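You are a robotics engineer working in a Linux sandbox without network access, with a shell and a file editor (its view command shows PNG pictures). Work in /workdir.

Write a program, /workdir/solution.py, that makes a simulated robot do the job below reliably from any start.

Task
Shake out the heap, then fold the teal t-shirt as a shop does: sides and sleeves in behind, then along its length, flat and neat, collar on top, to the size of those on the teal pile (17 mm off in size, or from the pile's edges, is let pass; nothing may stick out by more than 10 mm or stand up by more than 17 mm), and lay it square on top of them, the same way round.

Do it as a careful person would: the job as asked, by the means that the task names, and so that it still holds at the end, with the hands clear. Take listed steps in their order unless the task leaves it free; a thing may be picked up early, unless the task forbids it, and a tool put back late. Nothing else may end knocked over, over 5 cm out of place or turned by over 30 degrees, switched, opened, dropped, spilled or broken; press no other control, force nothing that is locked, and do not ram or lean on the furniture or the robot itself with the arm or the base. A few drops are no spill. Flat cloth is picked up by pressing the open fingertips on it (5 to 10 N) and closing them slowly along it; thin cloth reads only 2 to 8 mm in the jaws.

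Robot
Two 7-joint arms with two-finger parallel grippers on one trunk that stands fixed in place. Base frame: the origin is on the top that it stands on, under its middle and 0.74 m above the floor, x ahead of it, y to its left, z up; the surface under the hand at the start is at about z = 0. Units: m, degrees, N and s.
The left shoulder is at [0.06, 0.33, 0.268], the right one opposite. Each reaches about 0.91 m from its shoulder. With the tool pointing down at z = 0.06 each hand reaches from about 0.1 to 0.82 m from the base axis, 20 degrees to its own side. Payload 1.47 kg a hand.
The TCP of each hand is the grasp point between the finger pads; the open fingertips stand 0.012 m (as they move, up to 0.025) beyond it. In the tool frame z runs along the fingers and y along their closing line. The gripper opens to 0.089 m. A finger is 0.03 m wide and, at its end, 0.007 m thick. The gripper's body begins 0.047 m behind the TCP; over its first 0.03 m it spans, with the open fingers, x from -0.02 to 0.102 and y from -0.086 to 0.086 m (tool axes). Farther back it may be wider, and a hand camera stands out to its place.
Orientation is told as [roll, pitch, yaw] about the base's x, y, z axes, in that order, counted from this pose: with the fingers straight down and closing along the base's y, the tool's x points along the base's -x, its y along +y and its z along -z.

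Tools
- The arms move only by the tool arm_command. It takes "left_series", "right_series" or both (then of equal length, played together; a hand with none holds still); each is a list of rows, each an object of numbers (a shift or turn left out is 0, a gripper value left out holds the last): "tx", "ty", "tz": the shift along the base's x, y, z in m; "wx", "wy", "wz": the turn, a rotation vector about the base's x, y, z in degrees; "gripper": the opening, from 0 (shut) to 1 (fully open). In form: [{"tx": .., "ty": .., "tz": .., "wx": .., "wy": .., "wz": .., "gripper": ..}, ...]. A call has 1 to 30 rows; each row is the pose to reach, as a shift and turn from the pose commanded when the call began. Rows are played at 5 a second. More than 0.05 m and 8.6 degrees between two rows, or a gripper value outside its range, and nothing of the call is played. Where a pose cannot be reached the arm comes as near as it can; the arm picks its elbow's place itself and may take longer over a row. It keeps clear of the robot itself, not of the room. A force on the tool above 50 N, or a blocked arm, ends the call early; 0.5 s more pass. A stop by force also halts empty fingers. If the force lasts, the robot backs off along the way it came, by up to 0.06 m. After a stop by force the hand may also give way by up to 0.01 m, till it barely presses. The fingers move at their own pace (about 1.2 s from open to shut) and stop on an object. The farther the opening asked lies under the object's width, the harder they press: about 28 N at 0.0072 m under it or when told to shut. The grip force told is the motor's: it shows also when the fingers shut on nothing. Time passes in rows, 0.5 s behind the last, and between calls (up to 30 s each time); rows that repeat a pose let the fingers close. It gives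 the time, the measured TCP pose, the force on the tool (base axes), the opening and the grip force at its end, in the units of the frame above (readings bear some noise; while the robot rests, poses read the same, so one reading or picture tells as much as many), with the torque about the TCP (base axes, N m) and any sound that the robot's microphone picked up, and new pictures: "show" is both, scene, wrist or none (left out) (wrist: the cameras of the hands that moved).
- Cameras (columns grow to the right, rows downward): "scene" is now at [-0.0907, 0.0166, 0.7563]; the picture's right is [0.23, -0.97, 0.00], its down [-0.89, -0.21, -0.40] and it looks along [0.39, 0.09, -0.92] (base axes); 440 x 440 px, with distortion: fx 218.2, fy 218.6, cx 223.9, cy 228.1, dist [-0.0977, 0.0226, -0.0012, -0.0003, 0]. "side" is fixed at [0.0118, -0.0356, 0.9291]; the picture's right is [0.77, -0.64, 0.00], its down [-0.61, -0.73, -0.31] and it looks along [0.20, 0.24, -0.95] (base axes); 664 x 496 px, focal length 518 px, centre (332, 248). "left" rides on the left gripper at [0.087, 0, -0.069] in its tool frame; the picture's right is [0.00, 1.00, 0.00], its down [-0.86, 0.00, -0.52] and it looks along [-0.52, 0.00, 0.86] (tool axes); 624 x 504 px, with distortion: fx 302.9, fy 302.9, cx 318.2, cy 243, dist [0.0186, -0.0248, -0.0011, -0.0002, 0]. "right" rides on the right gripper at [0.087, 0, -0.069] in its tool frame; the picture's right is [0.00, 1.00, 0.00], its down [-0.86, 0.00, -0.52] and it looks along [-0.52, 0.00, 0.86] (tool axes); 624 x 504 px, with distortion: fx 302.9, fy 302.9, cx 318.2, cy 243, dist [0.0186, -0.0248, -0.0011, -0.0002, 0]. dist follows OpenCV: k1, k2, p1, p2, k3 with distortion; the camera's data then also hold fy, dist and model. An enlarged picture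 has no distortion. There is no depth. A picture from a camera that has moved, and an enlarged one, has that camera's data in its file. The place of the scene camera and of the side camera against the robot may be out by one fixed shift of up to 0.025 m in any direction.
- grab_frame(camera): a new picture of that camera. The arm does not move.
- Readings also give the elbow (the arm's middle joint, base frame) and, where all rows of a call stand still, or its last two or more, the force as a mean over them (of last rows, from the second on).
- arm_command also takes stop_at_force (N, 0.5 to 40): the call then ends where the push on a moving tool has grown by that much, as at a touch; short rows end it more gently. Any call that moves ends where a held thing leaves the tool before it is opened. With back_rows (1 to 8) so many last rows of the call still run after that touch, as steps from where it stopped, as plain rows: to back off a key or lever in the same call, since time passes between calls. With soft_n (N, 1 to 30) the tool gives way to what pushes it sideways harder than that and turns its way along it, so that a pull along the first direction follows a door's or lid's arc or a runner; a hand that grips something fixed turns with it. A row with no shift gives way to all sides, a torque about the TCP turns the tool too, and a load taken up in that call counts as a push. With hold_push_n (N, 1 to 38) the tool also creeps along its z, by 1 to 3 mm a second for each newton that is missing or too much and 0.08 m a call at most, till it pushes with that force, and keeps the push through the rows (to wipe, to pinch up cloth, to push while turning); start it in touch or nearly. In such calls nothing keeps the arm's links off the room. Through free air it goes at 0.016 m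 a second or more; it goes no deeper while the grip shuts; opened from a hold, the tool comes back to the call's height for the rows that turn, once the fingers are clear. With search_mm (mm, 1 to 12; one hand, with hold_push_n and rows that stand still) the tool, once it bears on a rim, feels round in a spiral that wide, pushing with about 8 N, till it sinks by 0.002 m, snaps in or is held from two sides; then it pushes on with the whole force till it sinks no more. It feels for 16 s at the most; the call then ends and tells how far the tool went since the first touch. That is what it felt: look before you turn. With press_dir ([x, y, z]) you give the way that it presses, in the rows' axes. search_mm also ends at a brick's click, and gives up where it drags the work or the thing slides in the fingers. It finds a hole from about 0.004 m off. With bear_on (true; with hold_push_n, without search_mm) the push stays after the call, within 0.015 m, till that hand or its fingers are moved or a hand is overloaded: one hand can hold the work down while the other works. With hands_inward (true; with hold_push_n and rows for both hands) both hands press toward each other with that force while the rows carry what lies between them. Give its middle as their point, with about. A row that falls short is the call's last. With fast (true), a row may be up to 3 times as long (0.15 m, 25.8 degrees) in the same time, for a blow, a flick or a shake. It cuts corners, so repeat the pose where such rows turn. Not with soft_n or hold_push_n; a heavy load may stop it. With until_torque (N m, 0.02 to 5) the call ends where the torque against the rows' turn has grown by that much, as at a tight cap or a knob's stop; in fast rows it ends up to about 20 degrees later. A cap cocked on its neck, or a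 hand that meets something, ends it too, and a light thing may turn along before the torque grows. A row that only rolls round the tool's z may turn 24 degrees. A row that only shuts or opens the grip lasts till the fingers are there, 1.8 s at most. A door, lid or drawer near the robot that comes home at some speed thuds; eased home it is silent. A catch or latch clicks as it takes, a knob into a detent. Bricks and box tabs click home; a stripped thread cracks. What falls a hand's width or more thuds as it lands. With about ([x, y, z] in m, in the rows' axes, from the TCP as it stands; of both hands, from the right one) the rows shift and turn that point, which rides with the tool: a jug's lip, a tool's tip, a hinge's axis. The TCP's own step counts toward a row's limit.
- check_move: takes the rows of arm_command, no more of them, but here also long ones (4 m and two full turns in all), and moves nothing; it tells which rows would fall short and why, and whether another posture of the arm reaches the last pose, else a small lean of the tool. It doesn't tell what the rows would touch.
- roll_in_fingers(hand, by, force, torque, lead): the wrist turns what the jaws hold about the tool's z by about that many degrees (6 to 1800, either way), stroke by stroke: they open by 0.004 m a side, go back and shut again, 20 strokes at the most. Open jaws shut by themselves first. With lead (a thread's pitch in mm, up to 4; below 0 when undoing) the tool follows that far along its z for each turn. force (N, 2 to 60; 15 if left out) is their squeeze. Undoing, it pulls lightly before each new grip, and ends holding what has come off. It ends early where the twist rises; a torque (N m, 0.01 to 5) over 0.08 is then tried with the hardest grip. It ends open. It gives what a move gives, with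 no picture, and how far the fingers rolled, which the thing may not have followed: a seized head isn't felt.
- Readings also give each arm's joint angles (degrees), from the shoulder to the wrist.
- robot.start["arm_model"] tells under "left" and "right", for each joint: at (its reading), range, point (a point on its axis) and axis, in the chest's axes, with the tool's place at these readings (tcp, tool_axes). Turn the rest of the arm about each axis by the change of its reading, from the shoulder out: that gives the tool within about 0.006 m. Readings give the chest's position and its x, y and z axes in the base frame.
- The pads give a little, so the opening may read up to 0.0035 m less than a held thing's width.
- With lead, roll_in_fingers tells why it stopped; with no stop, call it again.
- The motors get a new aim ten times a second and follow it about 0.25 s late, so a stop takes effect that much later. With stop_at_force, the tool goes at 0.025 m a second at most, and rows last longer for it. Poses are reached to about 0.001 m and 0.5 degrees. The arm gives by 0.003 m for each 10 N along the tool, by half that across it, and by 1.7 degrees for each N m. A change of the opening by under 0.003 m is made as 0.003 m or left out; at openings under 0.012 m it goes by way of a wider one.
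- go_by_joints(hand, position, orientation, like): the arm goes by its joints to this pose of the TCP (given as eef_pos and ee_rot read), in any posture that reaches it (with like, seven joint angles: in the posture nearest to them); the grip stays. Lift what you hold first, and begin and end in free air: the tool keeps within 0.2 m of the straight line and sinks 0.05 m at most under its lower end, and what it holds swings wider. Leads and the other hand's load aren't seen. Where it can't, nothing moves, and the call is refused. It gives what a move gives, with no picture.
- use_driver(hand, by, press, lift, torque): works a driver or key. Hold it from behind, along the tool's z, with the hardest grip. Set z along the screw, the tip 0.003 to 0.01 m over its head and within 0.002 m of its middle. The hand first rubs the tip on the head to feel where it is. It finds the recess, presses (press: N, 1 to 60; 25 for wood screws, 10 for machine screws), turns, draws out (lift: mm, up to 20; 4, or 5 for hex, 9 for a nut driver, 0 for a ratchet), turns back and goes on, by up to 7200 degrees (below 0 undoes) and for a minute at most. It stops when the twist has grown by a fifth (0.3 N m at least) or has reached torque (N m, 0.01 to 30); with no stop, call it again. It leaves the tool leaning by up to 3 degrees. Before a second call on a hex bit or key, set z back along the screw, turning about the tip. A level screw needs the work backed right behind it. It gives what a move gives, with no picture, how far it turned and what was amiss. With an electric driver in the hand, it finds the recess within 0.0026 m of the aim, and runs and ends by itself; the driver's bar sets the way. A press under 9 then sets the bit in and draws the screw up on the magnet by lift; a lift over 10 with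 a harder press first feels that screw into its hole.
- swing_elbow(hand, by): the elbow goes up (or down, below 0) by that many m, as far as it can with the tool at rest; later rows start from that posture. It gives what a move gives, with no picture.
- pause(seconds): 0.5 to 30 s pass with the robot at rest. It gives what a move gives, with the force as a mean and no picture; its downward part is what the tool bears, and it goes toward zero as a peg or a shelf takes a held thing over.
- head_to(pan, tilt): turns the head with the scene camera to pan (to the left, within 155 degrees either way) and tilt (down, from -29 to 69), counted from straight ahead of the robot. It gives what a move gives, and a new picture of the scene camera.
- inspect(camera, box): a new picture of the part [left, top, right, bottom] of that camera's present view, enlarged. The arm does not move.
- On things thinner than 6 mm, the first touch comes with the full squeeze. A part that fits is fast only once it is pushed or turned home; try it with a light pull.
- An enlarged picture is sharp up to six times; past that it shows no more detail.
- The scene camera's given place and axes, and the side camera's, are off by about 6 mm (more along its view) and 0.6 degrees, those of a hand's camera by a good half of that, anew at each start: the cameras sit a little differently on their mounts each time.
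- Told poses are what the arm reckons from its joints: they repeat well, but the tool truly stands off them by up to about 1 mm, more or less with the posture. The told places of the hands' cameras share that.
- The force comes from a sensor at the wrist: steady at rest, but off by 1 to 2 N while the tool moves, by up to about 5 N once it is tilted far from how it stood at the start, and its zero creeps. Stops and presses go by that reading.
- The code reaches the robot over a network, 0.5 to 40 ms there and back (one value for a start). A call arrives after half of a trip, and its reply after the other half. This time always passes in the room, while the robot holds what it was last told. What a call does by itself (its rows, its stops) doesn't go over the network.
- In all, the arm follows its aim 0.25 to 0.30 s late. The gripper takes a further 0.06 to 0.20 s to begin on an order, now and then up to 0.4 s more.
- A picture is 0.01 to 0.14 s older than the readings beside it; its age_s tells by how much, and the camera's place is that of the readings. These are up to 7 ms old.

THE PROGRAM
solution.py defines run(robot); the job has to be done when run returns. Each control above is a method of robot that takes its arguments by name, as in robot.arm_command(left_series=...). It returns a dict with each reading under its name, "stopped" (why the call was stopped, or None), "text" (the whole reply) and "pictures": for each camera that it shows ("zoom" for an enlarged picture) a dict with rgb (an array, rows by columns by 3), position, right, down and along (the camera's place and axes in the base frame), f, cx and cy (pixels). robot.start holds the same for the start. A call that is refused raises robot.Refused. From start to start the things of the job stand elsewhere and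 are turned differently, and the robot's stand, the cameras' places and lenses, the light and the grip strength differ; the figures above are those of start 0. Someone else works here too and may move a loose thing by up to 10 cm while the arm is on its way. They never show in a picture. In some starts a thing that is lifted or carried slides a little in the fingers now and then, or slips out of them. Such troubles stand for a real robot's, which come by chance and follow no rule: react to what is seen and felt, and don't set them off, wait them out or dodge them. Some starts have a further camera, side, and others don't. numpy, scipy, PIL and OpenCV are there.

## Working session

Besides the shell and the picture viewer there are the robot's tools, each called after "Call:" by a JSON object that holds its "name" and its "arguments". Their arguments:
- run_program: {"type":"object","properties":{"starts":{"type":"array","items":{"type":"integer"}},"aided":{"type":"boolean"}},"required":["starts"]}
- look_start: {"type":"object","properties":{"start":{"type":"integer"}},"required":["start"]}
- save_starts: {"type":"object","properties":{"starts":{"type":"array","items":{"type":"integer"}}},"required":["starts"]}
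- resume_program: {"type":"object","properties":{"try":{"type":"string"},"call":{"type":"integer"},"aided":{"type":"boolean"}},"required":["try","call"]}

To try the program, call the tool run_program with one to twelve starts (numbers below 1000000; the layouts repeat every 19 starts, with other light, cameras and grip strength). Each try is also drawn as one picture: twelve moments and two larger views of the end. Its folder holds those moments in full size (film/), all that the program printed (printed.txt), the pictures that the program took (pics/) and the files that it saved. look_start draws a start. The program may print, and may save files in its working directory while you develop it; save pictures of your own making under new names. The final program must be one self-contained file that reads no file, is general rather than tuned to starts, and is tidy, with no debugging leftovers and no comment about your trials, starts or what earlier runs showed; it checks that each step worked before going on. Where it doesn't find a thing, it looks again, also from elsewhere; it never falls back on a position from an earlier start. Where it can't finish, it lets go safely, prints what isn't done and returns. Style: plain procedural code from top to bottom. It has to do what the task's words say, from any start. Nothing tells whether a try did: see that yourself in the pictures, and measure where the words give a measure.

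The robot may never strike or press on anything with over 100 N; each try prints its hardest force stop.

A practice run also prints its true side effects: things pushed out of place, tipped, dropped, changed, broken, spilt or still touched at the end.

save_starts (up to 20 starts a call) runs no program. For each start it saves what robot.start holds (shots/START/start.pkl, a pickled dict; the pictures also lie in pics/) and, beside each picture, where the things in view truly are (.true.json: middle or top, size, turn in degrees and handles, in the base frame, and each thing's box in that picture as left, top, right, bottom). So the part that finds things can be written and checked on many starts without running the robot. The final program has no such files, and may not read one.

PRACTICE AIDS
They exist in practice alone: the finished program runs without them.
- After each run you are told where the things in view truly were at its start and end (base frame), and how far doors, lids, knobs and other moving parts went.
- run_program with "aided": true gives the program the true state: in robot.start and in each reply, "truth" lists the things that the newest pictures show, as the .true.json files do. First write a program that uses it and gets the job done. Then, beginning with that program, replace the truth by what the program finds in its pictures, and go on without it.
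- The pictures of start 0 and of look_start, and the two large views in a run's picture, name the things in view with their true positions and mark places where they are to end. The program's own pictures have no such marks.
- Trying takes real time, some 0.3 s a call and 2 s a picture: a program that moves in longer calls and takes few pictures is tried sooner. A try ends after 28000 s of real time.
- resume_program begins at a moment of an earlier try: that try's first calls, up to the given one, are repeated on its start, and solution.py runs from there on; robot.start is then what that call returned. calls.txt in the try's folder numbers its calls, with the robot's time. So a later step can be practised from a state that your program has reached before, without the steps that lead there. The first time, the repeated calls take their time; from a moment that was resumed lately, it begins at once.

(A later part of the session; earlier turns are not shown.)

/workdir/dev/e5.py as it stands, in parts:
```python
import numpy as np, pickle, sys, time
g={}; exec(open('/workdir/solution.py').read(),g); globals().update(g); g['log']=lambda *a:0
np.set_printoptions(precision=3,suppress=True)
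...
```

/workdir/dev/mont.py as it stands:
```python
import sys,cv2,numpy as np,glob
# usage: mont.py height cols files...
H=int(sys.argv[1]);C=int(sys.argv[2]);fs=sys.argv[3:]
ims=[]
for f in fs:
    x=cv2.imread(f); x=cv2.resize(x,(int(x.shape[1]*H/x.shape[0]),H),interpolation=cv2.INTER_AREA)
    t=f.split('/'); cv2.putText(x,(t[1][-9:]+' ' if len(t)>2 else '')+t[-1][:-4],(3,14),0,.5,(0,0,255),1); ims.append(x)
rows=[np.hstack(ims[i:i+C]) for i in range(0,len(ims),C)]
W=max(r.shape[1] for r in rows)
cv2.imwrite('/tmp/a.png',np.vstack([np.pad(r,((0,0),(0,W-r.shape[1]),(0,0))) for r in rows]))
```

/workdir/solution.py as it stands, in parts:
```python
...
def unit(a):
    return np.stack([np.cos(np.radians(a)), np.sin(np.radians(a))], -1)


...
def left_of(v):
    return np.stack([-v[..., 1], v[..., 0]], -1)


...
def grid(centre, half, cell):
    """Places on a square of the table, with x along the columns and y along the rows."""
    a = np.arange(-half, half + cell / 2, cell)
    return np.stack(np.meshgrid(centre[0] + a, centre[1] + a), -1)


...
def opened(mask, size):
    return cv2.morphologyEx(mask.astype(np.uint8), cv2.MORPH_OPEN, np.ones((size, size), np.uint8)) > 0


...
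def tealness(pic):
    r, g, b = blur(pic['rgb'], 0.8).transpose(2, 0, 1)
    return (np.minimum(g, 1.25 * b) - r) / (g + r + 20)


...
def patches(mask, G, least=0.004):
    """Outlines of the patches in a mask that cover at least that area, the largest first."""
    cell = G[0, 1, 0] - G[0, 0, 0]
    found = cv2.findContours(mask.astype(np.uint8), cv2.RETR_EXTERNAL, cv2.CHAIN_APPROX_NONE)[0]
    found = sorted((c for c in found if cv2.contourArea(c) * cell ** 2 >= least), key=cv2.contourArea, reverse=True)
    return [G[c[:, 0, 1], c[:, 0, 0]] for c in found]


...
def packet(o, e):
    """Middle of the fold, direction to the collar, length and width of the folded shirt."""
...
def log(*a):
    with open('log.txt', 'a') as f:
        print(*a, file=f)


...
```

View /tmp/a.png

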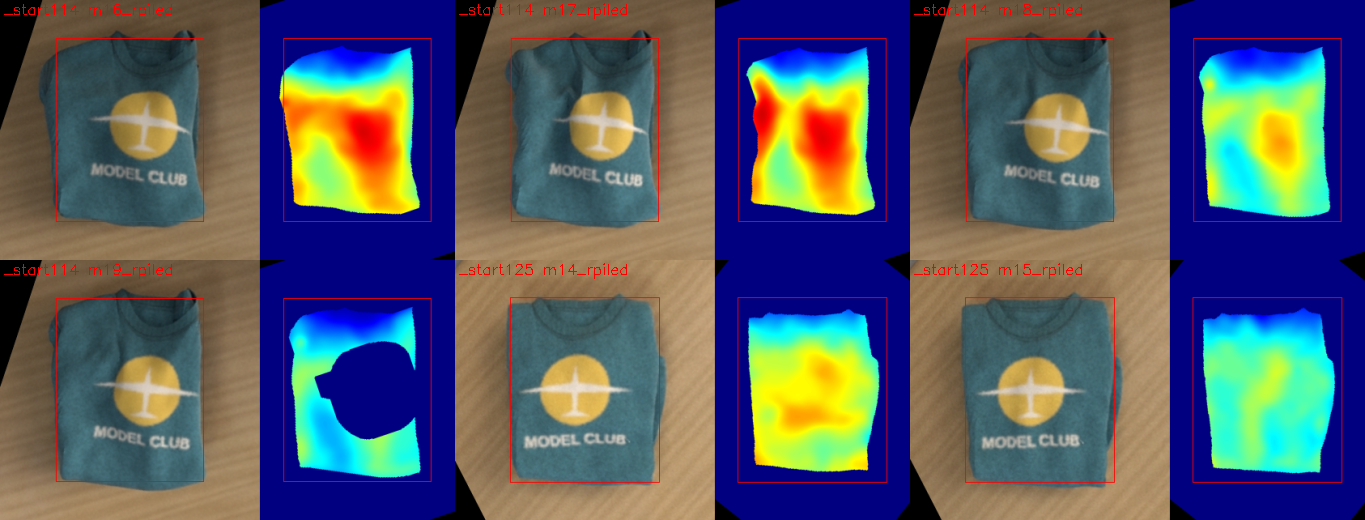

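```bash
cd /workdir && python3 dev/mont.py 300 4 $(for s in 107 109 111 114 116 117 119 120 121 123 124 125; do ls runs/043_start$s/m*_packet.png | tail -1; done); for s in 107 109 111 114 116 117 119 120 121 123 124 125; do echo $s; grep -A12 '== fold_length' runs/043_start$s/log.txt | grep 'strip\|turn over\|pinched\|^over' | tail -4 | sed 's/q\[[^]]*\]//g' | cut -c1-250; done
```

```text
107
strip widths [0.18  0.184 0.182 0.18  0.184 0.186] middles [-0.001  0.001  0.001  0.003  0.002  0.001] length 0.428 all 0.188 0.0
turn over: room 0.016 {'right': ([0.586, -0.068, 0.001, -87.881, -5.996, -0.222], [0.218, -0.081, 0.018, -87.881, 0.0, 0.0]), 'left': ([0.584, 0.081, 0.001, 80.119, -5.996, -0.222], [0.209, 0.067, 0.018, 80.119, 0.0, 0.0])}
pinched t 152.7 | r [0.586, -0.067, 0.027] F7.5 gap 0.0039  | l [0.585, 0.078, 0.029] F7.6 gap 0.0036 
over t 157.4 | r [0.236, -0.08, 0.041] F0.9 gap 0.0036  | l [0.228, 0.067, 0.041] F1.3 gap 0.0036 
109
strip widths [0.17  0.174 0.172 0.172 0.178 0.176] middles [-0.004 -0.001  0.001  0.002  0.001 -0.001] length 0.429 all 0.18 0.0
turn over: room 0.025 {'right': ([0.616, -0.055, 0.001, -77.444, -6.0, -0.058], [0.24, -0.058, 0.018, -77.444, 0.0, 0.0]), 'left': ([0.614, 0.083, 0.001, 78.556, -6.0, -0.058], [0.239, 0.08, 0.018, 78.556, 0.0, 0.0])}
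pinched t 196.3 | r [0.616, -0.052, 0.028] F6.4 gap 0.004  | l [0.614, 0.081, 0.028] F7.9 gap 0.0036 
over t 201.0 | r [0.258, -0.058, 0.041] F2.1 gap 0.004  | l [0.257, 0.08, 0.041] F1.7 gap 0.0036 
111
strip widths [0.17  0.174 0.173 0.17  0.172 0.17 ] middles [0.    0.005 0.006 0.004 0.003 0.001] length 0.427 all 0.18 0.2
turn over: room 0.025 {'right': ([0.588, -0.06, 0.001, -76.149, -5.997, -0.194], [0.225, -0.072, 0.018, -76.149, 0.0, 0.0]), 'left': ([0.587, 0.078, 0.001, 79.851, -5.997, -0.194], [0.217, 0.066, 0.018, 79.851, 0.0, 0.0])}
pinched t 191.1 | r [0.587, -0.057, 0.028] F8.9 gap 0.004  | l [0.588, 0.075, 0.028] F7.5 gap 0.0036 
over t 196.5 | r [0.243, -0.072, 0.041] F1.0 gap 0.0036  | l [0.235, 0.066, 0.041] F1.2 gap 0.0032 
114
strip widths [0.172 0.181 0.18  0.18  0.181 0.179] middles [-0.003  0.003  0.004  0.003  0.001 -0.   ] length 0.424 all 0.186 -3.2
turn over: room 0.019 {'right': ([0.614, -0.067, 0.001, -81.317, -5.99, 0.347], [0.248, -0.046, 0.018, -81.317, 0.0, 0.0]), 'left': ([0.618, 0.073, 0.001, 74.683, -5.99, 0.347], [0.261, 0.094, 0.018, 74.683, 0.0, 0.0])}
pinched t 148.2 | r [0.614, -0.066, 0.029] F10.1 gap 0.0051  | l [0.617, 0.072, 0.029] F9.7 gap 0.0041 
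over t 152.9 | r [0.266, -0.048, 0.041] F1.5 gap 0.0049  | l [0.278, 0.093, 0.042] F1.8 gap 0.0035 
116
strip widths [0.172 0.175 0.174 0.167 0.169 0.17 ] middles [-0.001  0.003  0.004  0.003 -0.001 -0.003] length 0.424 all 0.182 3.0
turn over: room 0.015 {'left': ([0.236, 0.35, 0.001, 71.688, -6.871, -39.86], [0.578, 0.237, 0.018, 71.688, -9.426, -28.481]), 'right': ([0.188, 0.218, 0.001, 83.688, 6.796, 8.054], [0.538, 0.103, 0.018, 83.688, 0.0, 0.0])}
pinched t 212.4 | l [0.24, 0.353, 0.032] F3.7 gap 0.0037  | r [0.195, 0.227, 0.03] F7.0 gap 0.0044 
over t 217.0 | l [0.561, 0.24, 0.046] F0.7 gap 0.0037  | r [0.523, 0.106, 0.043] F1.6 gap 0.0041 
117
strip widths [0.16  0.176 0.172 0.17  0.17  0.168] middles [ 0.     0.     0.002  0.001  0.001 -0.002] length 0.426 all 0.176 -0.5
turn over: room 0.025 {'right': ([0.591, -0.072, 0.001, -77.856, -6.0, -0.015], [0.224, -0.073, 0.018, -77.856, 0.0, 0.0]), 'left': ([0.587, 0.06, 0.001, 78.144, -6.0, -0.015], [0.226, 0.059, 0.018, 78.144, 0.0, 0.0])}
pinched t 182.6 | r [0.589, -0.069, 0.027] F8.9 gap 0.0037  | l [0.587, 0.058, 0.03] F8.5 gap 0.0059 
over t 187.2 | r [0.242, -0.072, 0.041] F1.2 gap 0.0037  | l [0.244, 0.059, 0.041] F3.0 gap 0.0056 
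119
strip widths [0.178 0.182 0.184 0.18  0.18  0.178] middles [-0.     0.002  0.002  0.003  0.002  0.003] length 0.431 all 0.186 -0.2
turn over: room 0.025 {'right': ([0.613, -0.053, 0.001, -77.121, -5.999, -0.092], [0.235, -0.058, 0.018, -77.121, 0.0, 0.0]), 'left': ([0.609, 0.093, 0.001, 78.879, -5.999, -0.092], [0.234, 0.088, 0.018, 78.879, 0.0, 0.0])}
pinched t 161.3 | r [0.612, -0.051, 0.028] F9.3 gap 0.0034  | l [0.609, 0.092, 0.027] F8.1 gap 0.003 
over t 166.1 | r [0.252, -0.058, 0.04] F0.4 gap 0.003  | l [0.252, 0.088, 0.041] F0.8 gap 0.003 
120
strip widths [0.18  0.186 0.185 0.184 0.186 0.184] middles [-0.     0.     0.001  0.001  0.001 -0.001] length 0.428 all 0.189 -0.2
turn over: room 0.021 {'right': ([0.617, -0.071, 0.001, -76.926, -5.999, -0.112], [0.244, -0.078, 0.018, -76.926, 2.262, -9.741]), 'left': ([0.614, 0.077, 0.001, 79.074, -5.999, -0.112], [0.241, 0.07, 0.018, 79.074, -1.895, -9.819])}
pinched t 166.0 | r [0.616, -0.068, 0.029] F7.4 gap 0.0048  | l [0.614, 0.076, 0.029] F7.5 gap 0.0052 
over t 170.6 | r [0.264, -0.087, 0.043] F2.1 gap 0.0044  | l [0.257, 0.06, 0.043] F0.8 gap 0.0048 
121
turn over: room -0.008 {'left': ([0.218, 0.325, 0.001, 83.997, 1.784, -39.154], [0.589, 0.364, 0.018, 83.997, 0.0, 0.0]), 'right': ([0.226, 0.187, 0.001, 95.997, 5.967, 0.627], [0.61, 0.228, 0.018, 95.997, -3.134, 29.836])}
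turn over: room 0.024 {'left': ([0.218, 0.325, 0.001, 45.997, -21.821, -28.145], [0.589, 0.364, 0.018, 45.997, -20.841, -21.579]), 'right': ([0.226, 0.187, 0.001, 95.997, 4.922, 10.572], [0.61, 0.228, 0.018, 95.997, -5.224, 49.726])}
pinched t 231.7 | l [0.222, 0.327, 0.033] F8.8 gap 0.0032  | r [0.229, 0.2, 0.03] F6.0 gap 0.004 
over t 236.7 | l [0.572, 0.362, 0.047] F3.2 gap 0.0032  | r [0.593, 0.218, 0.043] F0.3 gap 0.0036 
123
strip widths [0.173 0.178 0.176 0.176 0.174 0.174] middles [-0.     0.002  0.003  0.003  0.003  0.   ] length 0.429 all 0.182 -0.2
turn over: room 0.023 {'right': ([0.612, -0.071, 0.001, -76.684, -5.998, -0.138], [0.242, -0.079, 0.018, -76.684, 0.0, 0.0]), 'left': ([0.608, 0.071, 0.001, 79.316, -5.998, -0.138], [0.239, 0.062, 0.018, 79.316, 0.0, 0.0])}
pinched t 159.7 | r [0.611, -0.069, 0.028] F9.3 gap 0.0034  | l [0.608, 0.067, 0.03] F9.2 gap 0.0046 
over t 164.5 | r [0.26, -0.079, 0.041] F1.8 gap 0.003  | l [0.257, 0.062, 0.042] F2.2 gap 0.0042 
124
strip widths [0.17  0.176 0.174 0.172 0.176 0.174] middles [ 0.002  0.002  0.002  0.002  0.001 -0.001] length 0.434 all 0.179 0.5
turn over: room 0.015 {'right': ([0.616, -0.069, 0.001, -88.978, -5.999, -0.107], [0.226, -0.076, 0.018, -88.978, 0.0, 0.0]), 'left': ([0.611, 0.069, 0.001, 79.022, -5.999, -0.107], [0.227, 0.062, 0.018, 79.022, 0.0, 0.0])}
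pinched t 189.7 | r [0.615, -0.067, 0.028] F7.5 gap 0.0032  | l [0.61, 0.068, 0.029] F9.2 gap 0.004 
over t 194.5 | r [0.244, -0.075, 0.041] F0.8 gap 0.0029  | l [0.245, 0.062, 0.04] F1.4 gap 0.0036 
125
strip widths [0.172 0.175 0.173 0.172 0.176 0.174] middles [-0.    -0.    -0.    -0.    -0.    -0.001] length 0.431 all 0.179 1.0
turn over: room 0.012 {'right': ([0.611, -0.077, 0.001, -87.105, -5.992, -0.303], [0.236, -0.096, 0.018, -87.105, 0.505, -9.987]), 'left': ([0.611, 0.063, 0.001, 92.895, -5.992, -0.303], [0.223, 0.043, 0.018, 92.895, 0.505, -9.987])}
pinched t 162.0 | r [0.611, -0.075, 0.028] F7.9 gap 0.0039  | l [0.61, 0.06, 0.028] F8.6 gap 0.0036 
over t 166.8 | r [0.254, -0.105, 0.043] F1.7 gap 0.0039  | l [0.242, 0.033, 0.043] F1.6 gap 0.0031 
```

View /tmp/a.png

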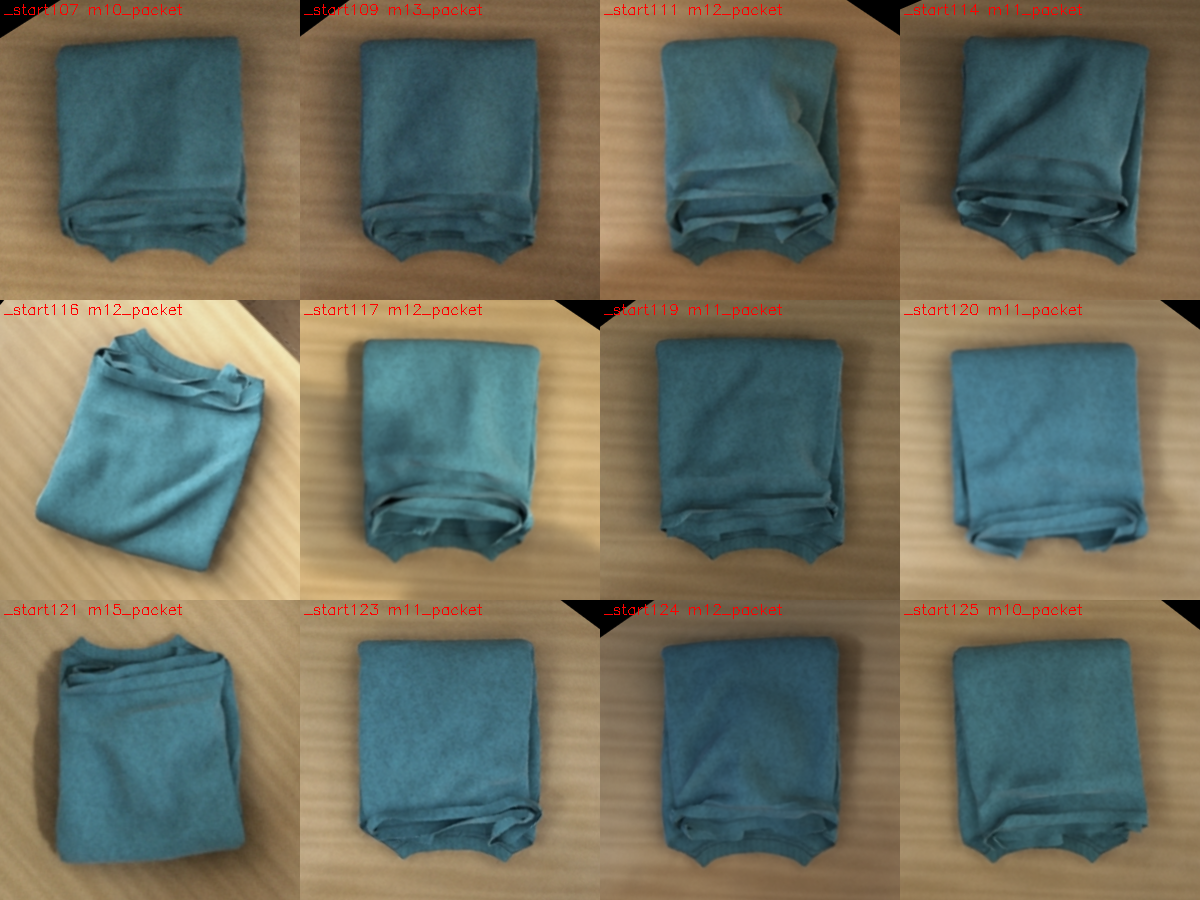

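```bash
cd /workdir && for s in 114 116 119 111 121; do echo $s; sed -n '/== fold_first_side/,$p' runs/043_start$s/log.txt | grep '^side\|turn over\|^carry' | cut -c1-270; done; grep -h '^carry' runs/043_*/log.txt | cut -c1-260
```

```text
114
side [0.087 0.091] [0.074 0.071 0.07  0.068 0.095 0.095 0.079] other [0.159 0.159 0.19 ]
turn over: room 0.025 {'right': ([0.289, -0.184, 0.001, -0.067, -10.0, 0.012], [0.289, 0.0, 0.026, -0.067, 0.0, 0.0]), 'left': ([0.582, -0.156, 0.001, -0.067, 20.0, -0.024], [0.583, -0.027, 0.016, -0.067, 20.0, -0.024])}
side [0.087 0.091] [ 0.005  0.004  0.001 -0.002 -0.008 -0.015 -0.019] other [0.146 0.152 0.184]
side [0.082 0.104] [0.064 0.063 0.06  0.057 0.098 0.08  0.049] other [0.092 0.087 0.076]
turn over: room 0.025 {'left': ([0.314, 0.194, 0.001, -0.067, 0.0, -0.0], [0.314, 0.009, 0.026, -0.067, 0.0, 0.0]), 'right': ([0.592, 0.139, 0.001, -0.067, 20.0, -0.024], [0.591, 0.03, 0.016, -0.067, 20.0, -0.024])}
side [0.082 0.104] [0.009 0.01  0.007 0.004 0.003 0.006 0.007] other [0.083 0.081 0.071]
turn over: room 0.019 {'right': ([0.614, -0.067, 0.001, -81.317, -5.99, 0.347], [0.248, -0.046, 0.018, -81.317, 0.0, 0.0]), 'left': ([0.618, 0.073, 0.001, 74.683, -5.99, 0.347], [0.261, 0.094, 0.018, 74.683, 0.0, 0.0])}
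carry 0.02 {'left': ([0.417, 0.069, 0.001, 86.683, -1.736, -29.95], [0.313, 0.397, 0.066, 71.326, 14.078, -36.425]), 'right': ([0.409, -0.063, 0.001, 86.683, 0.289, 4.992], [0.269, 0.266, 0.066, 71.326, 34.89, 25.153])}
116
side [0.085 0.089] [0.075 0.074 0.074 0.074 0.096 0.121 0.075] other [0.156 0.158 0.19 ]
turn over: room 0.025 {'left': ([0.579, 0.391, 0.001, -21.312, 0.0, -0.0], [0.486, 0.153, 0.026, -21.312, 0.0, 0.0]), 'right': ([0.29, 0.437, 0.001, 108.688, -12.817, 37.891], [0.241, 0.313, 0.016, 108.688, -12.817, 37.891])}
side [0.085 0.089] [-0.008 -0.003  0.002  0.004  0.002  0.001  0.   ] other [0.149 0.151 0.185]
side [0.091 0.088] [0.058 0.061 0.062 0.062 0.101 0.098 0.074] other [0.076 0.091 0.09 ]
turn over: room 0.025 {'left': ([0.424, 0.013, 0.001, -21.312, 0.0, 0.0], [0.5, 0.206, 0.026, -21.312, 0.0, 0.0]), 'right': ([0.191, 0.156, 0.001, -21.312, 0.0, 0.0], [0.228, 0.248, 0.016, -21.312, -9.316, 3.634])}
side [0.091 0.088] [ 0.011  0.01   0.002 -0.001 -0.007 -0.004 -0.003] other [0.071 0.086 0.085]
turn over: room 0.014 {'left': ([0.235, 0.351, 0.001, 71.688, -6.871, -39.86], [0.576, 0.238, 0.018, 71.688, -6.284, -18.987]), 'right': ([0.187, 0.219, 0.001, 83.688, 6.796, 8.054], [0.536, 0.103, 0.018, 83.688, 1.099, 9.939])}
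turn over: room 0.015 {'left': ([0.237, 0.35, 0.001, 71.688, -6.871, -39.86], [0.579, 0.237, 0.018, 71.688, -9.426, -28.481]), 'right': ([0.188, 0.219, 0.001, 83.688, 6.796, 8.054], [0.539, 0.102, 0.018, 83.688, 0.0, 0.0])}
turn over: room 0.015 {'left': ([0.236, 0.35, 0.001, 71.688, -6.871, -39.86], [0.578, 0.237, 0.018, 71.688, -9.426, -28.481]), 'right': ([0.188, 0.218, 0.001, 83.688, 6.796, 8.054], [0.538, 0.103, 0.018, 83.688, 0.0, 0.0])}
carry 0.024 {'left': ([0.427, 0.279, 0.001, 69.688, -12.149, -32.824], [0.354, -0.091, 0.064, 60.513, -38.989, -18.161]), 'right': ([0.381, 0.155, 0.001, 69.688, -1.736, -4.689], [0.286, -0.211, 0.064, 60.513, -24.223, 7.953])}
119
side [0.09  0.094] [0.07  0.068 0.066 0.064 0.087 0.094 0.085] other [0.16  0.164 0.196]
turn over: room 0.025 {'left': ([0.29, -0.177, 0.001, 1.129, 0.0, 0.0], [0.287, 0.004, 0.026, 1.129, 0.0, 0.0]), 'right': ([0.587, -0.14, 0.001, 1.129, 0.0, 0.0], [0.585, -0.019, 0.016, 1.129, 0.0, 0.0])}
side [0.09  0.094] [ 0.003  0.003  0.003 -0.001 -0.003 -0.005 -0.004] other [0.151 0.159 0.191]
side [0.087 0.099] [0.065 0.066 0.065 0.065 0.102 0.093 0.069] other [0.093 0.091 0.089]
turn over: room 0.025 {'right': ([0.3, 0.202, 0.001, 1.129, 0.0, 0.0], [0.303, 0.01, 0.026, 1.129, 0.0, 0.0]), 'left': ([0.589, 0.159, 0.001, 1.129, 9.998, 0.197], [0.591, 0.048, 0.016, 1.129, 9.998, 0.197])}
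side [0.087 0.099] [ 0.009  0.006  0.005  0.003 -0.002 -0.003 -0.005] other [0.083 0.087 0.085]
turn over: room 0.025 {'right': ([0.613, -0.053, 0.001, -77.121, -5.999, -0.092], [0.235, -0.058, 0.018, -77.121, 0.0, 0.0]), 'left': ([0.609, 0.093, 0.001, 78.879, -5.999, -0.092], [0.234, 0.088, 0.018, 78.879, 0.0, 0.0])}
carry 0.019 {'left': ([0.409, 0.082, 0.001, 90.879, 0.077, -4.999], [0.435, 0.403, 0.066, 48.909, 5.696, -31.505]), 'right': ([0.411, -0.05, 0.001, 90.879, -0.46, 29.996], [0.345, 0.299, 0.066, 48.909, 28.7, -5.126])}
111
side [0.088 0.092] [0.072 0.07  0.07  0.065 0.071 0.094 0.085] other [0.156 0.159 0.189]
turn over: room 0.025 {'left': ([0.268, -0.186, 0.001, 1.601, 0.0, 0.0], [0.263, -0.007, 0.026, 1.601, 0.0, 0.0]), 'right': ([0.561, -0.15, 0.001, 1.601, 0.0, 0.0], [0.558, -0.024, 0.016, 1.601, 0.0, 0.0])}
side [0.088 0.092] [0.01  0.015 0.015 0.012 0.007 0.007 0.005] other [0.145 0.15  0.184]
side [0.078 0.085] [0.068 0.068 0.068 0.068 0.112 0.098 0.077] other [0.098 0.102 0.098]
turn over: room 0.025 {'right': ([0.303, 0.19, 0.001, 1.601, 0.0, 0.0], [0.309, -0.028, 0.026, 1.601, 0.0, 0.0]), 'left': ([0.563, 0.143, 0.001, 1.601, 0.0, 0.0], [0.566, 0.026, 0.016, 1.601, 0.0, 0.0])}
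side [0.078 0.085] [0.011 0.01  0.006 0.002 0.    0.    0.001] other [0.081 0.088 0.086]
turn over: room 0.025 {'right': ([0.588, -0.06, 0.001, -76.149, -5.997, -0.194], [0.225, -0.072, 0.018, -76.149, 0.0, 0.0]), 'left': ([0.587, 0.078, 0.001, 79.851, -5.997, -0.194], [0.217, 0.066, 0.018, 79.851, 0.0, 0.0])}
carry 0.013 {'left': ([0.389, 0.06, 0.001, 91.351, 0.0, 0.0], [0.407, 0.408, 0.066, 60.858, 21.835, -12.174]), 'right': ([0.392, -0.072, 0.001, 91.351, -0.825, 34.99], [0.34, 0.288, 0.066, 60.858, 38.879, 18.395])}
121
side [0.085 0.089] [0.072 0.071 0.073 0.068 0.088 0.107 0.103] other [0.161 0.159 0.201]
turn over: room 0.009 {'left': ([0.541, 0.502, 0.001, 4.247, 0.0, 0.0], [0.556, 0.292, 0.026, 4.247, 0.0, 0.0]), 'right': ([0.236, 0.436, 0.001, 134.247, -34.888, 35.817], [0.245, 0.311, 0.016, 134.247, -13.955, 14.327])}
side [0.085 0.089] [-0.02  -0.013 -0.004 -0.001 -0.004 -0.009 -0.01 ] other [0.148 0.154 0.198]
side [0.1   0.096] [0.048 0.049 0.052 0.056 0.098 0.102 0.06 ] other [0.065 0.087 0.08 ]
turn over: room 0.025 {'left': ([0.552, 0.109, 0.001, 4.247, 0.0, 0.0], [0.537, 0.313, 0.026, 4.247, 0.0, 0.0]), 'right': ([0.246, 0.143, 0.001, 4.247, 0.0, 0.0], [0.241, 0.221, 0.016, 4.247, 0.0, 0.0])}
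side [0.1   0.096] [ 0.011  0.01   0.004  0.    -0.003  0.005  0.004] other [0.062 0.085 0.08 ]
turn over: room -0.008 {'left': ([0.218, 0.325, 0.001, 83.997, 1.784, -39.154], [0.589, 0.364, 0.018, 83.997, 0.0, 0.0]), 'right': ([0.226, 0.187, 0.001, 95.997, 5.967, 0.627], [0.61, 0.228, 0.018, 95.997, -3.134, 29.836])}
turn over: room 0.024 {'left': ([0.218, 0.325, 0.001, 45.997, -21.821, -28.145], [0.589, 0.364, 0.018, 45.997, -20.841, -21.579]), 'right': ([0.226, 0.187, 0.001, 95.997, 4.922, 10.572], [0.61, 0.228, 0.018, 95.997, -5.224, 49.726])}
carry 0.025 {'left': ([0.428, 0.361, 0.001, 89.997, -0.002, -35.0], [0.353, -0.078, 0.064, 65.196, -37.377, -21.283]), 'right': ([0.428, 0.229, 0.001, 89.997, 0.0, 0.0], [0.295, -0.204, 0.064, 65.196, -22.694, 10.488])}
carry 0.007 {'left': ([0.383, 0.062, 0.001, 92.119, 0.555, -14.99], [0.352, 0.407, 0.063, 83.206, 23.05, -17.852]), 'right': ([0.388, -0.07, 0.001, 92.119, -1.294, 34.976], [0.335, 0.27, 0.063, 83.206, 28.965, 31.796])}
carry 0.021 {'left': ([0.412, 0.069, 0.001, 90.556, 0.146, -14.999], [0.38, 0.39, 0.063, 66.724, 17.038, -23.658]), 'right': ([0.413, -0.063, 0.001, 90.556, -0.243, 24.999], [0.326, 0.263, 0.063, 66.724, 32.844, 13.086])}
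carry 0.013 {'left': ([0.389, 0.06, 0.001, 91.351, 0.0, 0.0], [0.407, 0.408, 0.066, 60.858, 21.835, -12.174]), 'right': ([0.392, -0.072, 0.001, 91.351, -0.825, 34.99], [0.34, 0.288, 0.066, 60.858, 38.879, 18.395])}
carry 0.02 {'left': ([0.417, 0.069, 0.001, 86.683, -1.736, -29.95], [0.313, 0.397, 0.066, 71.326, 14.078, -36.425]), 'right': ([0.409, -0.063, 0.001, 86.683, 0.289, 4.992], [0.269, 0.266, 0.066, 71.326, 34.89, 25.153])}
carry 0.024 {'left': ([0.427, 0.279, 0.001, 69.688, -12.149, -32.824], [0.354, -0.091, 0.064, 60.513, -38.989, -18.161]), 'right': ([0.381, 0.155, 0.001, 69.688, -1.736, -4.689], [0.286, -0.211, 0.064, 60.513, -24.223, 7.953])}
carry 0.013 {'left': ([0.389, 0.063, 0.001, 88.144, -0.648, -19.99], [0.425, 0.388, 0.066, 50.51, 6.574, -31.333]), 'right': ([0.385, -0.069, 0.001, 88.144, 0.486, 14.992], [0.337, 0.282, 0.066, 50.51, 28.833, -4.323])}
carry 0.019 {'left': ([0.409, 0.082, 0.001, 90.879, 0.077, -4.999], [0.435, 0.403, 0.066, 48.909, 5.696, -31.505]), 'right': ([0.411, -0.05, 0.001, 90.879, -0.46, 29.996], [0.345, 0.299, 0.066, 48.909, 28.7, -5.126])}
carry 0.02 {'left': ([0.402, 0.067, 0.001, 92.574, 0.898, -19.98], [0.42, 0.407, 0.062, 60.316, 11.815, -29.756]), 'right': ([0.408, -0.065, 0.001, 92.574, -0.898, 19.98], [0.351, 0.288, 0.062, 60.316, 31.624, 4.995])}
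carry 0.025 {'left': ([0.428, 0.361, 0.001, 89.997, -0.002, -35.0], [0.353, -0.078, 0.064, 65.196, -37.377, -21.283]), 'right': ([0.428, 0.229, 0.001, 89.997, 0.0, 0.0], [0.295, -0.204, 0.064, 65.196, -22.694, 10.488])}
carry 0.017 {'left': ([0.406, 0.06, 0.001, 89.816, -0.064, -20.0], [0.351, 0.419, 0.066, 71.471, 17.348, -26.908]), 'right': ([0.405, -0.072, 0.001, 89.816, 0.064, 20.0], [0.307, 0.288, 0.066, 71.471, 34.826, 25.241])}
carry 0.006 {'left': ([0.407, 0.063, 0.001, 90.522, -0.137, 14.999], [0.464, 0.367, 0.066, 51.243, 28.885, -3.953]), 'right': ([0.408, -0.069, 0.001, 90.522, -0.319, 34.999], [0.378, 0.26, 0.066, 51.243, 41.406, 11.643])}
carry 0.014 {'left': ([0.399, 0.049, 0.001, 93.395, 0.888, -14.974], [0.457, 0.371, 0.066, 38.332, 3.739, -28.914]), 'right': ([0.407, -0.083, 0.001, 93.395, -1.184, 19.965], [0.349, 0.285, 0.066, 38.332, 31.194, -7.206])}
```

```bash
cd /workdir && cat > dev/e14.py <<'E'
import sys,glob,re
sys.path.insert(0,'/workdir')
import numpy as np, cv2
import importlib.util
spec=importlib.util.spec_from_file_location('s','/workdir/solution.py'); s=importlib.util.module_from_spec(spec); spec.loader.exec_module(s)
for pat in sys.argv[1:]:
  for d in sorted(glob.glob('runs/%s_*'%pat)):
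    fs=sorted(glob.glob(d+'/m*[0-9]_packet.png'))
    if not fs: continue
    im=cv2.imread(fs[-1])[...,::-1]
    im=np.swapaxes(im[::-1,::-1],0,1)
    G=s.grid([0,0],0.15,0.001)
    o=s.patches(s.opened(s.tealness(dict(rgb=im))>0.06,3),G)[0]
    line=[l for l in open(d+'/log.txt') if l.startswith('packet')][-1].split()
    e=s.unit(float(line[-1]))
    fold,e,L,W=s.packet(o,e)
    dd=s.left_of(e)
    out=[]
    for side in (1,-1):
        prof=np.array([((o-fold)@(side*dd))[np.abs((o-fold)@e-k)<0.004].max() for k in np.arange(0.015,0.19,0.015)])
        out.append(prof)
    fp=np.array([-((o-fold)@e)[np.abs((o-fold)@dd-k)<0.004].min() for k in np.arange(-0.075,0.076,0.025)])
    print(d[5:], 'L %.3f W %.3f'%(L,W), 'stick', [round(1000*(p.max()-np.median(p))) for p in out], 'Wmed %.3f'%sum(np.median(p) for p in out), *[np.round(1000*p).astype(int) for p in out], np.round(1000*fp).astype(int))
E
python3 dev/e14.py 037 038 043 | sed 's/  */ /g'
```

```text
037_start57 L 0.215 W 0.188 stick [1, 3] Wmed 0.185 [91 92 91 93 92 92 92 92 92 92 91 91] [93 91 91 91 93 94 93 94 93 95 95 96] [-6 -4 -2 1 1 1 1]
037_start60 L 0.214 W 0.186 stick [3, 2] Wmed 0.181 [90 90 90 91 91 92 91 91 90 87 94 92] [91 90 90 89 89 90 91 92 91 90 88 88] [-1 0 1 0 0 0 0]
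037_start62 L 0.215 W 0.187 stick [0, 3] Wmed 0.183 [91 92 93 93 93 93 93 93 93 92 92 91] [94 93 92 90 90 90 90 90 89 89 87 87] [-2 0 1 1 0 -2 -3]
037_start63 L 0.215 W 0.184 stick [1, 1] Wmed 0.181 [88 89 88 89 89 89 89 90 90 89 89 85] [87 87 89 90 91 92 93 93 92 92 93 93] [-4 -4 -1 0 1 2 2]
037_start64 L 0.219 W 0.182 stick [2, 1] Wmed 0.177 [91 91 90 89 89 89 88 87 88 87 86 86] [89 90 90 89 89 88 88 89 90 89 89 87] [-3 -2 -1 0 2 2 2]
037_start67 L 0.230 W 0.186 stick [3, 5] Wmed 0.178 [90 89 90 90 92 93 93 92 90 88 85 79] [93 91 89 88 88 89 88 87 86 86 85 81] [3 2 1 0 0 0 1]
037_start68 L 0.215 W 0.187 stick [3, 1] Wmed 0.183 [94 92 90 92 92 91 92 92 92 92 90 89] [92 91 91 90 91 91 91 91 90 90 90 82] [-1 1 1 0 0 -3 -7]
037_start70 L 0.216 W 0.188 stick [10, 1] Wmed 0.177 [88 89 88 87 87 85 83 83 82 90 97 97] [89 88 88 89 90 89 90 90 90 90 89 88] [-1 -1 -1 0 1 1 0]
037_start72 L 0.202 W 0.203 stick [5, 1] Wmed 0.196 [ 94 95 96 97 99 100 100 101 102 102 104 87] [96 95 96 97 97 97 98 98 98 98 98 88] [ 2 0 -1 0 1 2 2]
037_start75 L 0.208 W 0.183 stick [1, 1] Wmed 0.181 [91 90 89 90 89 91 91 90 90 90 90 90] [91 90 90 90 90 91 91 91 91 90 90 88] [-1 -1 0 0 1 1 0]
038_start77 L 0.227 W 0.174 stick [1, 2] Wmed 0.171 [86 85 86 85 85 86 87 86 87 86 86 84] [87 86 85 85 85 85 85 85 86 85 85 85] [-4 -1 0 1 1 0 -1]
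038_start79 L 0.217 W 0.192 stick [2, 3] Wmed 0.187 [95 95 94 94 94 95 95 94 93 93 93 96] [96 94 94 94 93 93 92 92 91 89 86 83] [ 0 0 0 1 1 0 -1]
038_start81 L 0.228 W 0.190 stick [7, 3] Wmed 0.180 [95 94 94 91 90 89 88 86 85 85 85 81] [93 94 95 93 92 91 92 90 89 88 87 87] [ 2 0 -1 1 1 0 -2]
038_start82 L 0.224 W 0.183 stick [3, 0] Wmed 0.179 [92 91 90 90 90 90 89 88 87 87 88 87] [90 90 90 90 90 90 90 89 89 88 89 89] [-2 -2 0 1 1 1 -1]
038_start85 L 0.221 W 0.182 stick [2, 2] Wmed 0.177 [88 88 88 89 90 90 90 89 88 85 89 91] [90 89 88 88 88 88 89 88 88 88 88 87] [-1 0 1 1 0 -2 -5]
038_start87 L 0.226 W 0.188 stick [1, 2] Wmed 0.185 [93 92 91 91 92 93 93 93 93 93 92 90] [94 93 91 91 91 92 93 93 93 93 92 92] [-1 -1 0 1 1 1 0]
038_start92 L 0.224 W 0.178 stick [2, 3] Wmed 0.174 [89 87 88 88 88 87 88 88 87 86 86 85] [89 89 87 86 86 86 86 85 84 83 83 84] [-2 -2 0 1 1 -1 -3]
038_start93 L 0.223 W 0.186 stick [2, 2] Wmed 0.183 [92 92 92 93 94 93 92 91 91 89 88 85] [92 93 92 92 91 91 91 89 87 88 90 88] [ 1 -1 0 1 0 0 -1]
038_start94 L 0.218 W 0.186 stick [0, 3] Wmed 0.183 [92 91 92 90 91 91 92 92 92 92 92 92] [94 93 90 91 91 91 90 90 91 91 88 90] [-2 -1 0 1 1 -1 -3]
043_start107 L 0.223 W 0.187 stick [1, 2] Wmed 0.184 [93 92 92 92 91 92 92 92 93 93 92 92] [92 90 92 92 93 93 92 92 92 94 94 93] [-2 -2 0 1 1 0 0]
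043_start109 L 0.222 W 0.179 stick [1, 1] Wmed 0.177 [87 87 88 89 89 90 89 89 89 89 88 85] [88 88 87 87 88 89 89 90 89 89 88 88] [ 1 1 2 1 -1 -1 0]
043_start111 L 0.223 W 0.174 stick [1, 1] Wmed 0.171 [87 85 87 84 85 86 85 86 87 86 85 82] [87 86 85 85 84 85 85 86 86 86 84 86] [-1 0 1 2 0 -2 -4]
043_start114 L 0.221 W 0.188 stick [2, 4] Wmed 0.182 [93 91 91 91 92 91 91 91 91 91 90 89] [92 92 91 90 89 90 90 91 91 92 95 90] [-4 -3 -1 1 2 1 -1]
043_start116 L 0.215 W 0.186 stick [5, 2] Wmed 0.180 [93 92 90 90 88 88 87 88 88 88 89 89] [90 90 91 92 93 93 93 92 92 91 91 88] [-5 -3 -1 1 1 1 0]
043_start117 L 0.221 W 0.178 stick [3, 2] Wmed 0.174 [89 88 88 87 87 87 87 87 85 84 83 86] [88 88 87 88 87 87 87 86 84 82 83 83] [-2 0 1 0 0 -2 -3]
043_start119 L 0.226 W 0.186 stick [1, 2] Wmed 0.184 [93 93 91 90 91 91 91 92 92 93 92 92] [93 92 91 92 92 93 92 92 91 90 91 91] [ 0 0 1 0 -1 -2 -4]
043_start120 L 0.210 W 0.194 stick [3, 2] Wmed 0.187 [93 92 92 92 92 93 93 93 94 95 94 96] [93 92 92 94 94 95 96 95 95 96 96 88] [-1 -1 0 1 1 0 -1]
043_start121 L 0.224 W 0.188 stick [3, 5] Wmed 0.181 [93 94 93 92 91 91 91 91 91 91 91 90] [94 95 93 91 90 90 91 91 90 89 87 84] [-10 -6 -2 1 2 2 2]
043_start123 L 0.220 W 0.183 stick [1, 0] Wmed 0.181 [86 88 88 91 91 93 93 93 93 93 94 93] [89 89 89 88 88 88 88 88 87 87 87 88] [0 0 0 0 0 0 1]
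043_start124 L 0.225 W 0.178 stick [1, 2] Wmed 0.175 [88 88 87 87 87 88 89 89 89 89 89 88] [89 87 87 86 87 87 88 90 89 89 89 88] [-5 -2 -1 1 2 3 2]
043_start125 L 0.221 W 0.188 stick [4, 1] Wmed 0.182 [89 89 89 89 90 91 92 93 94 95 96 96] [88 89 89 89 90 90 91 91 91 91 92 91] [ 0 0 0 1 1 0 -1]
```

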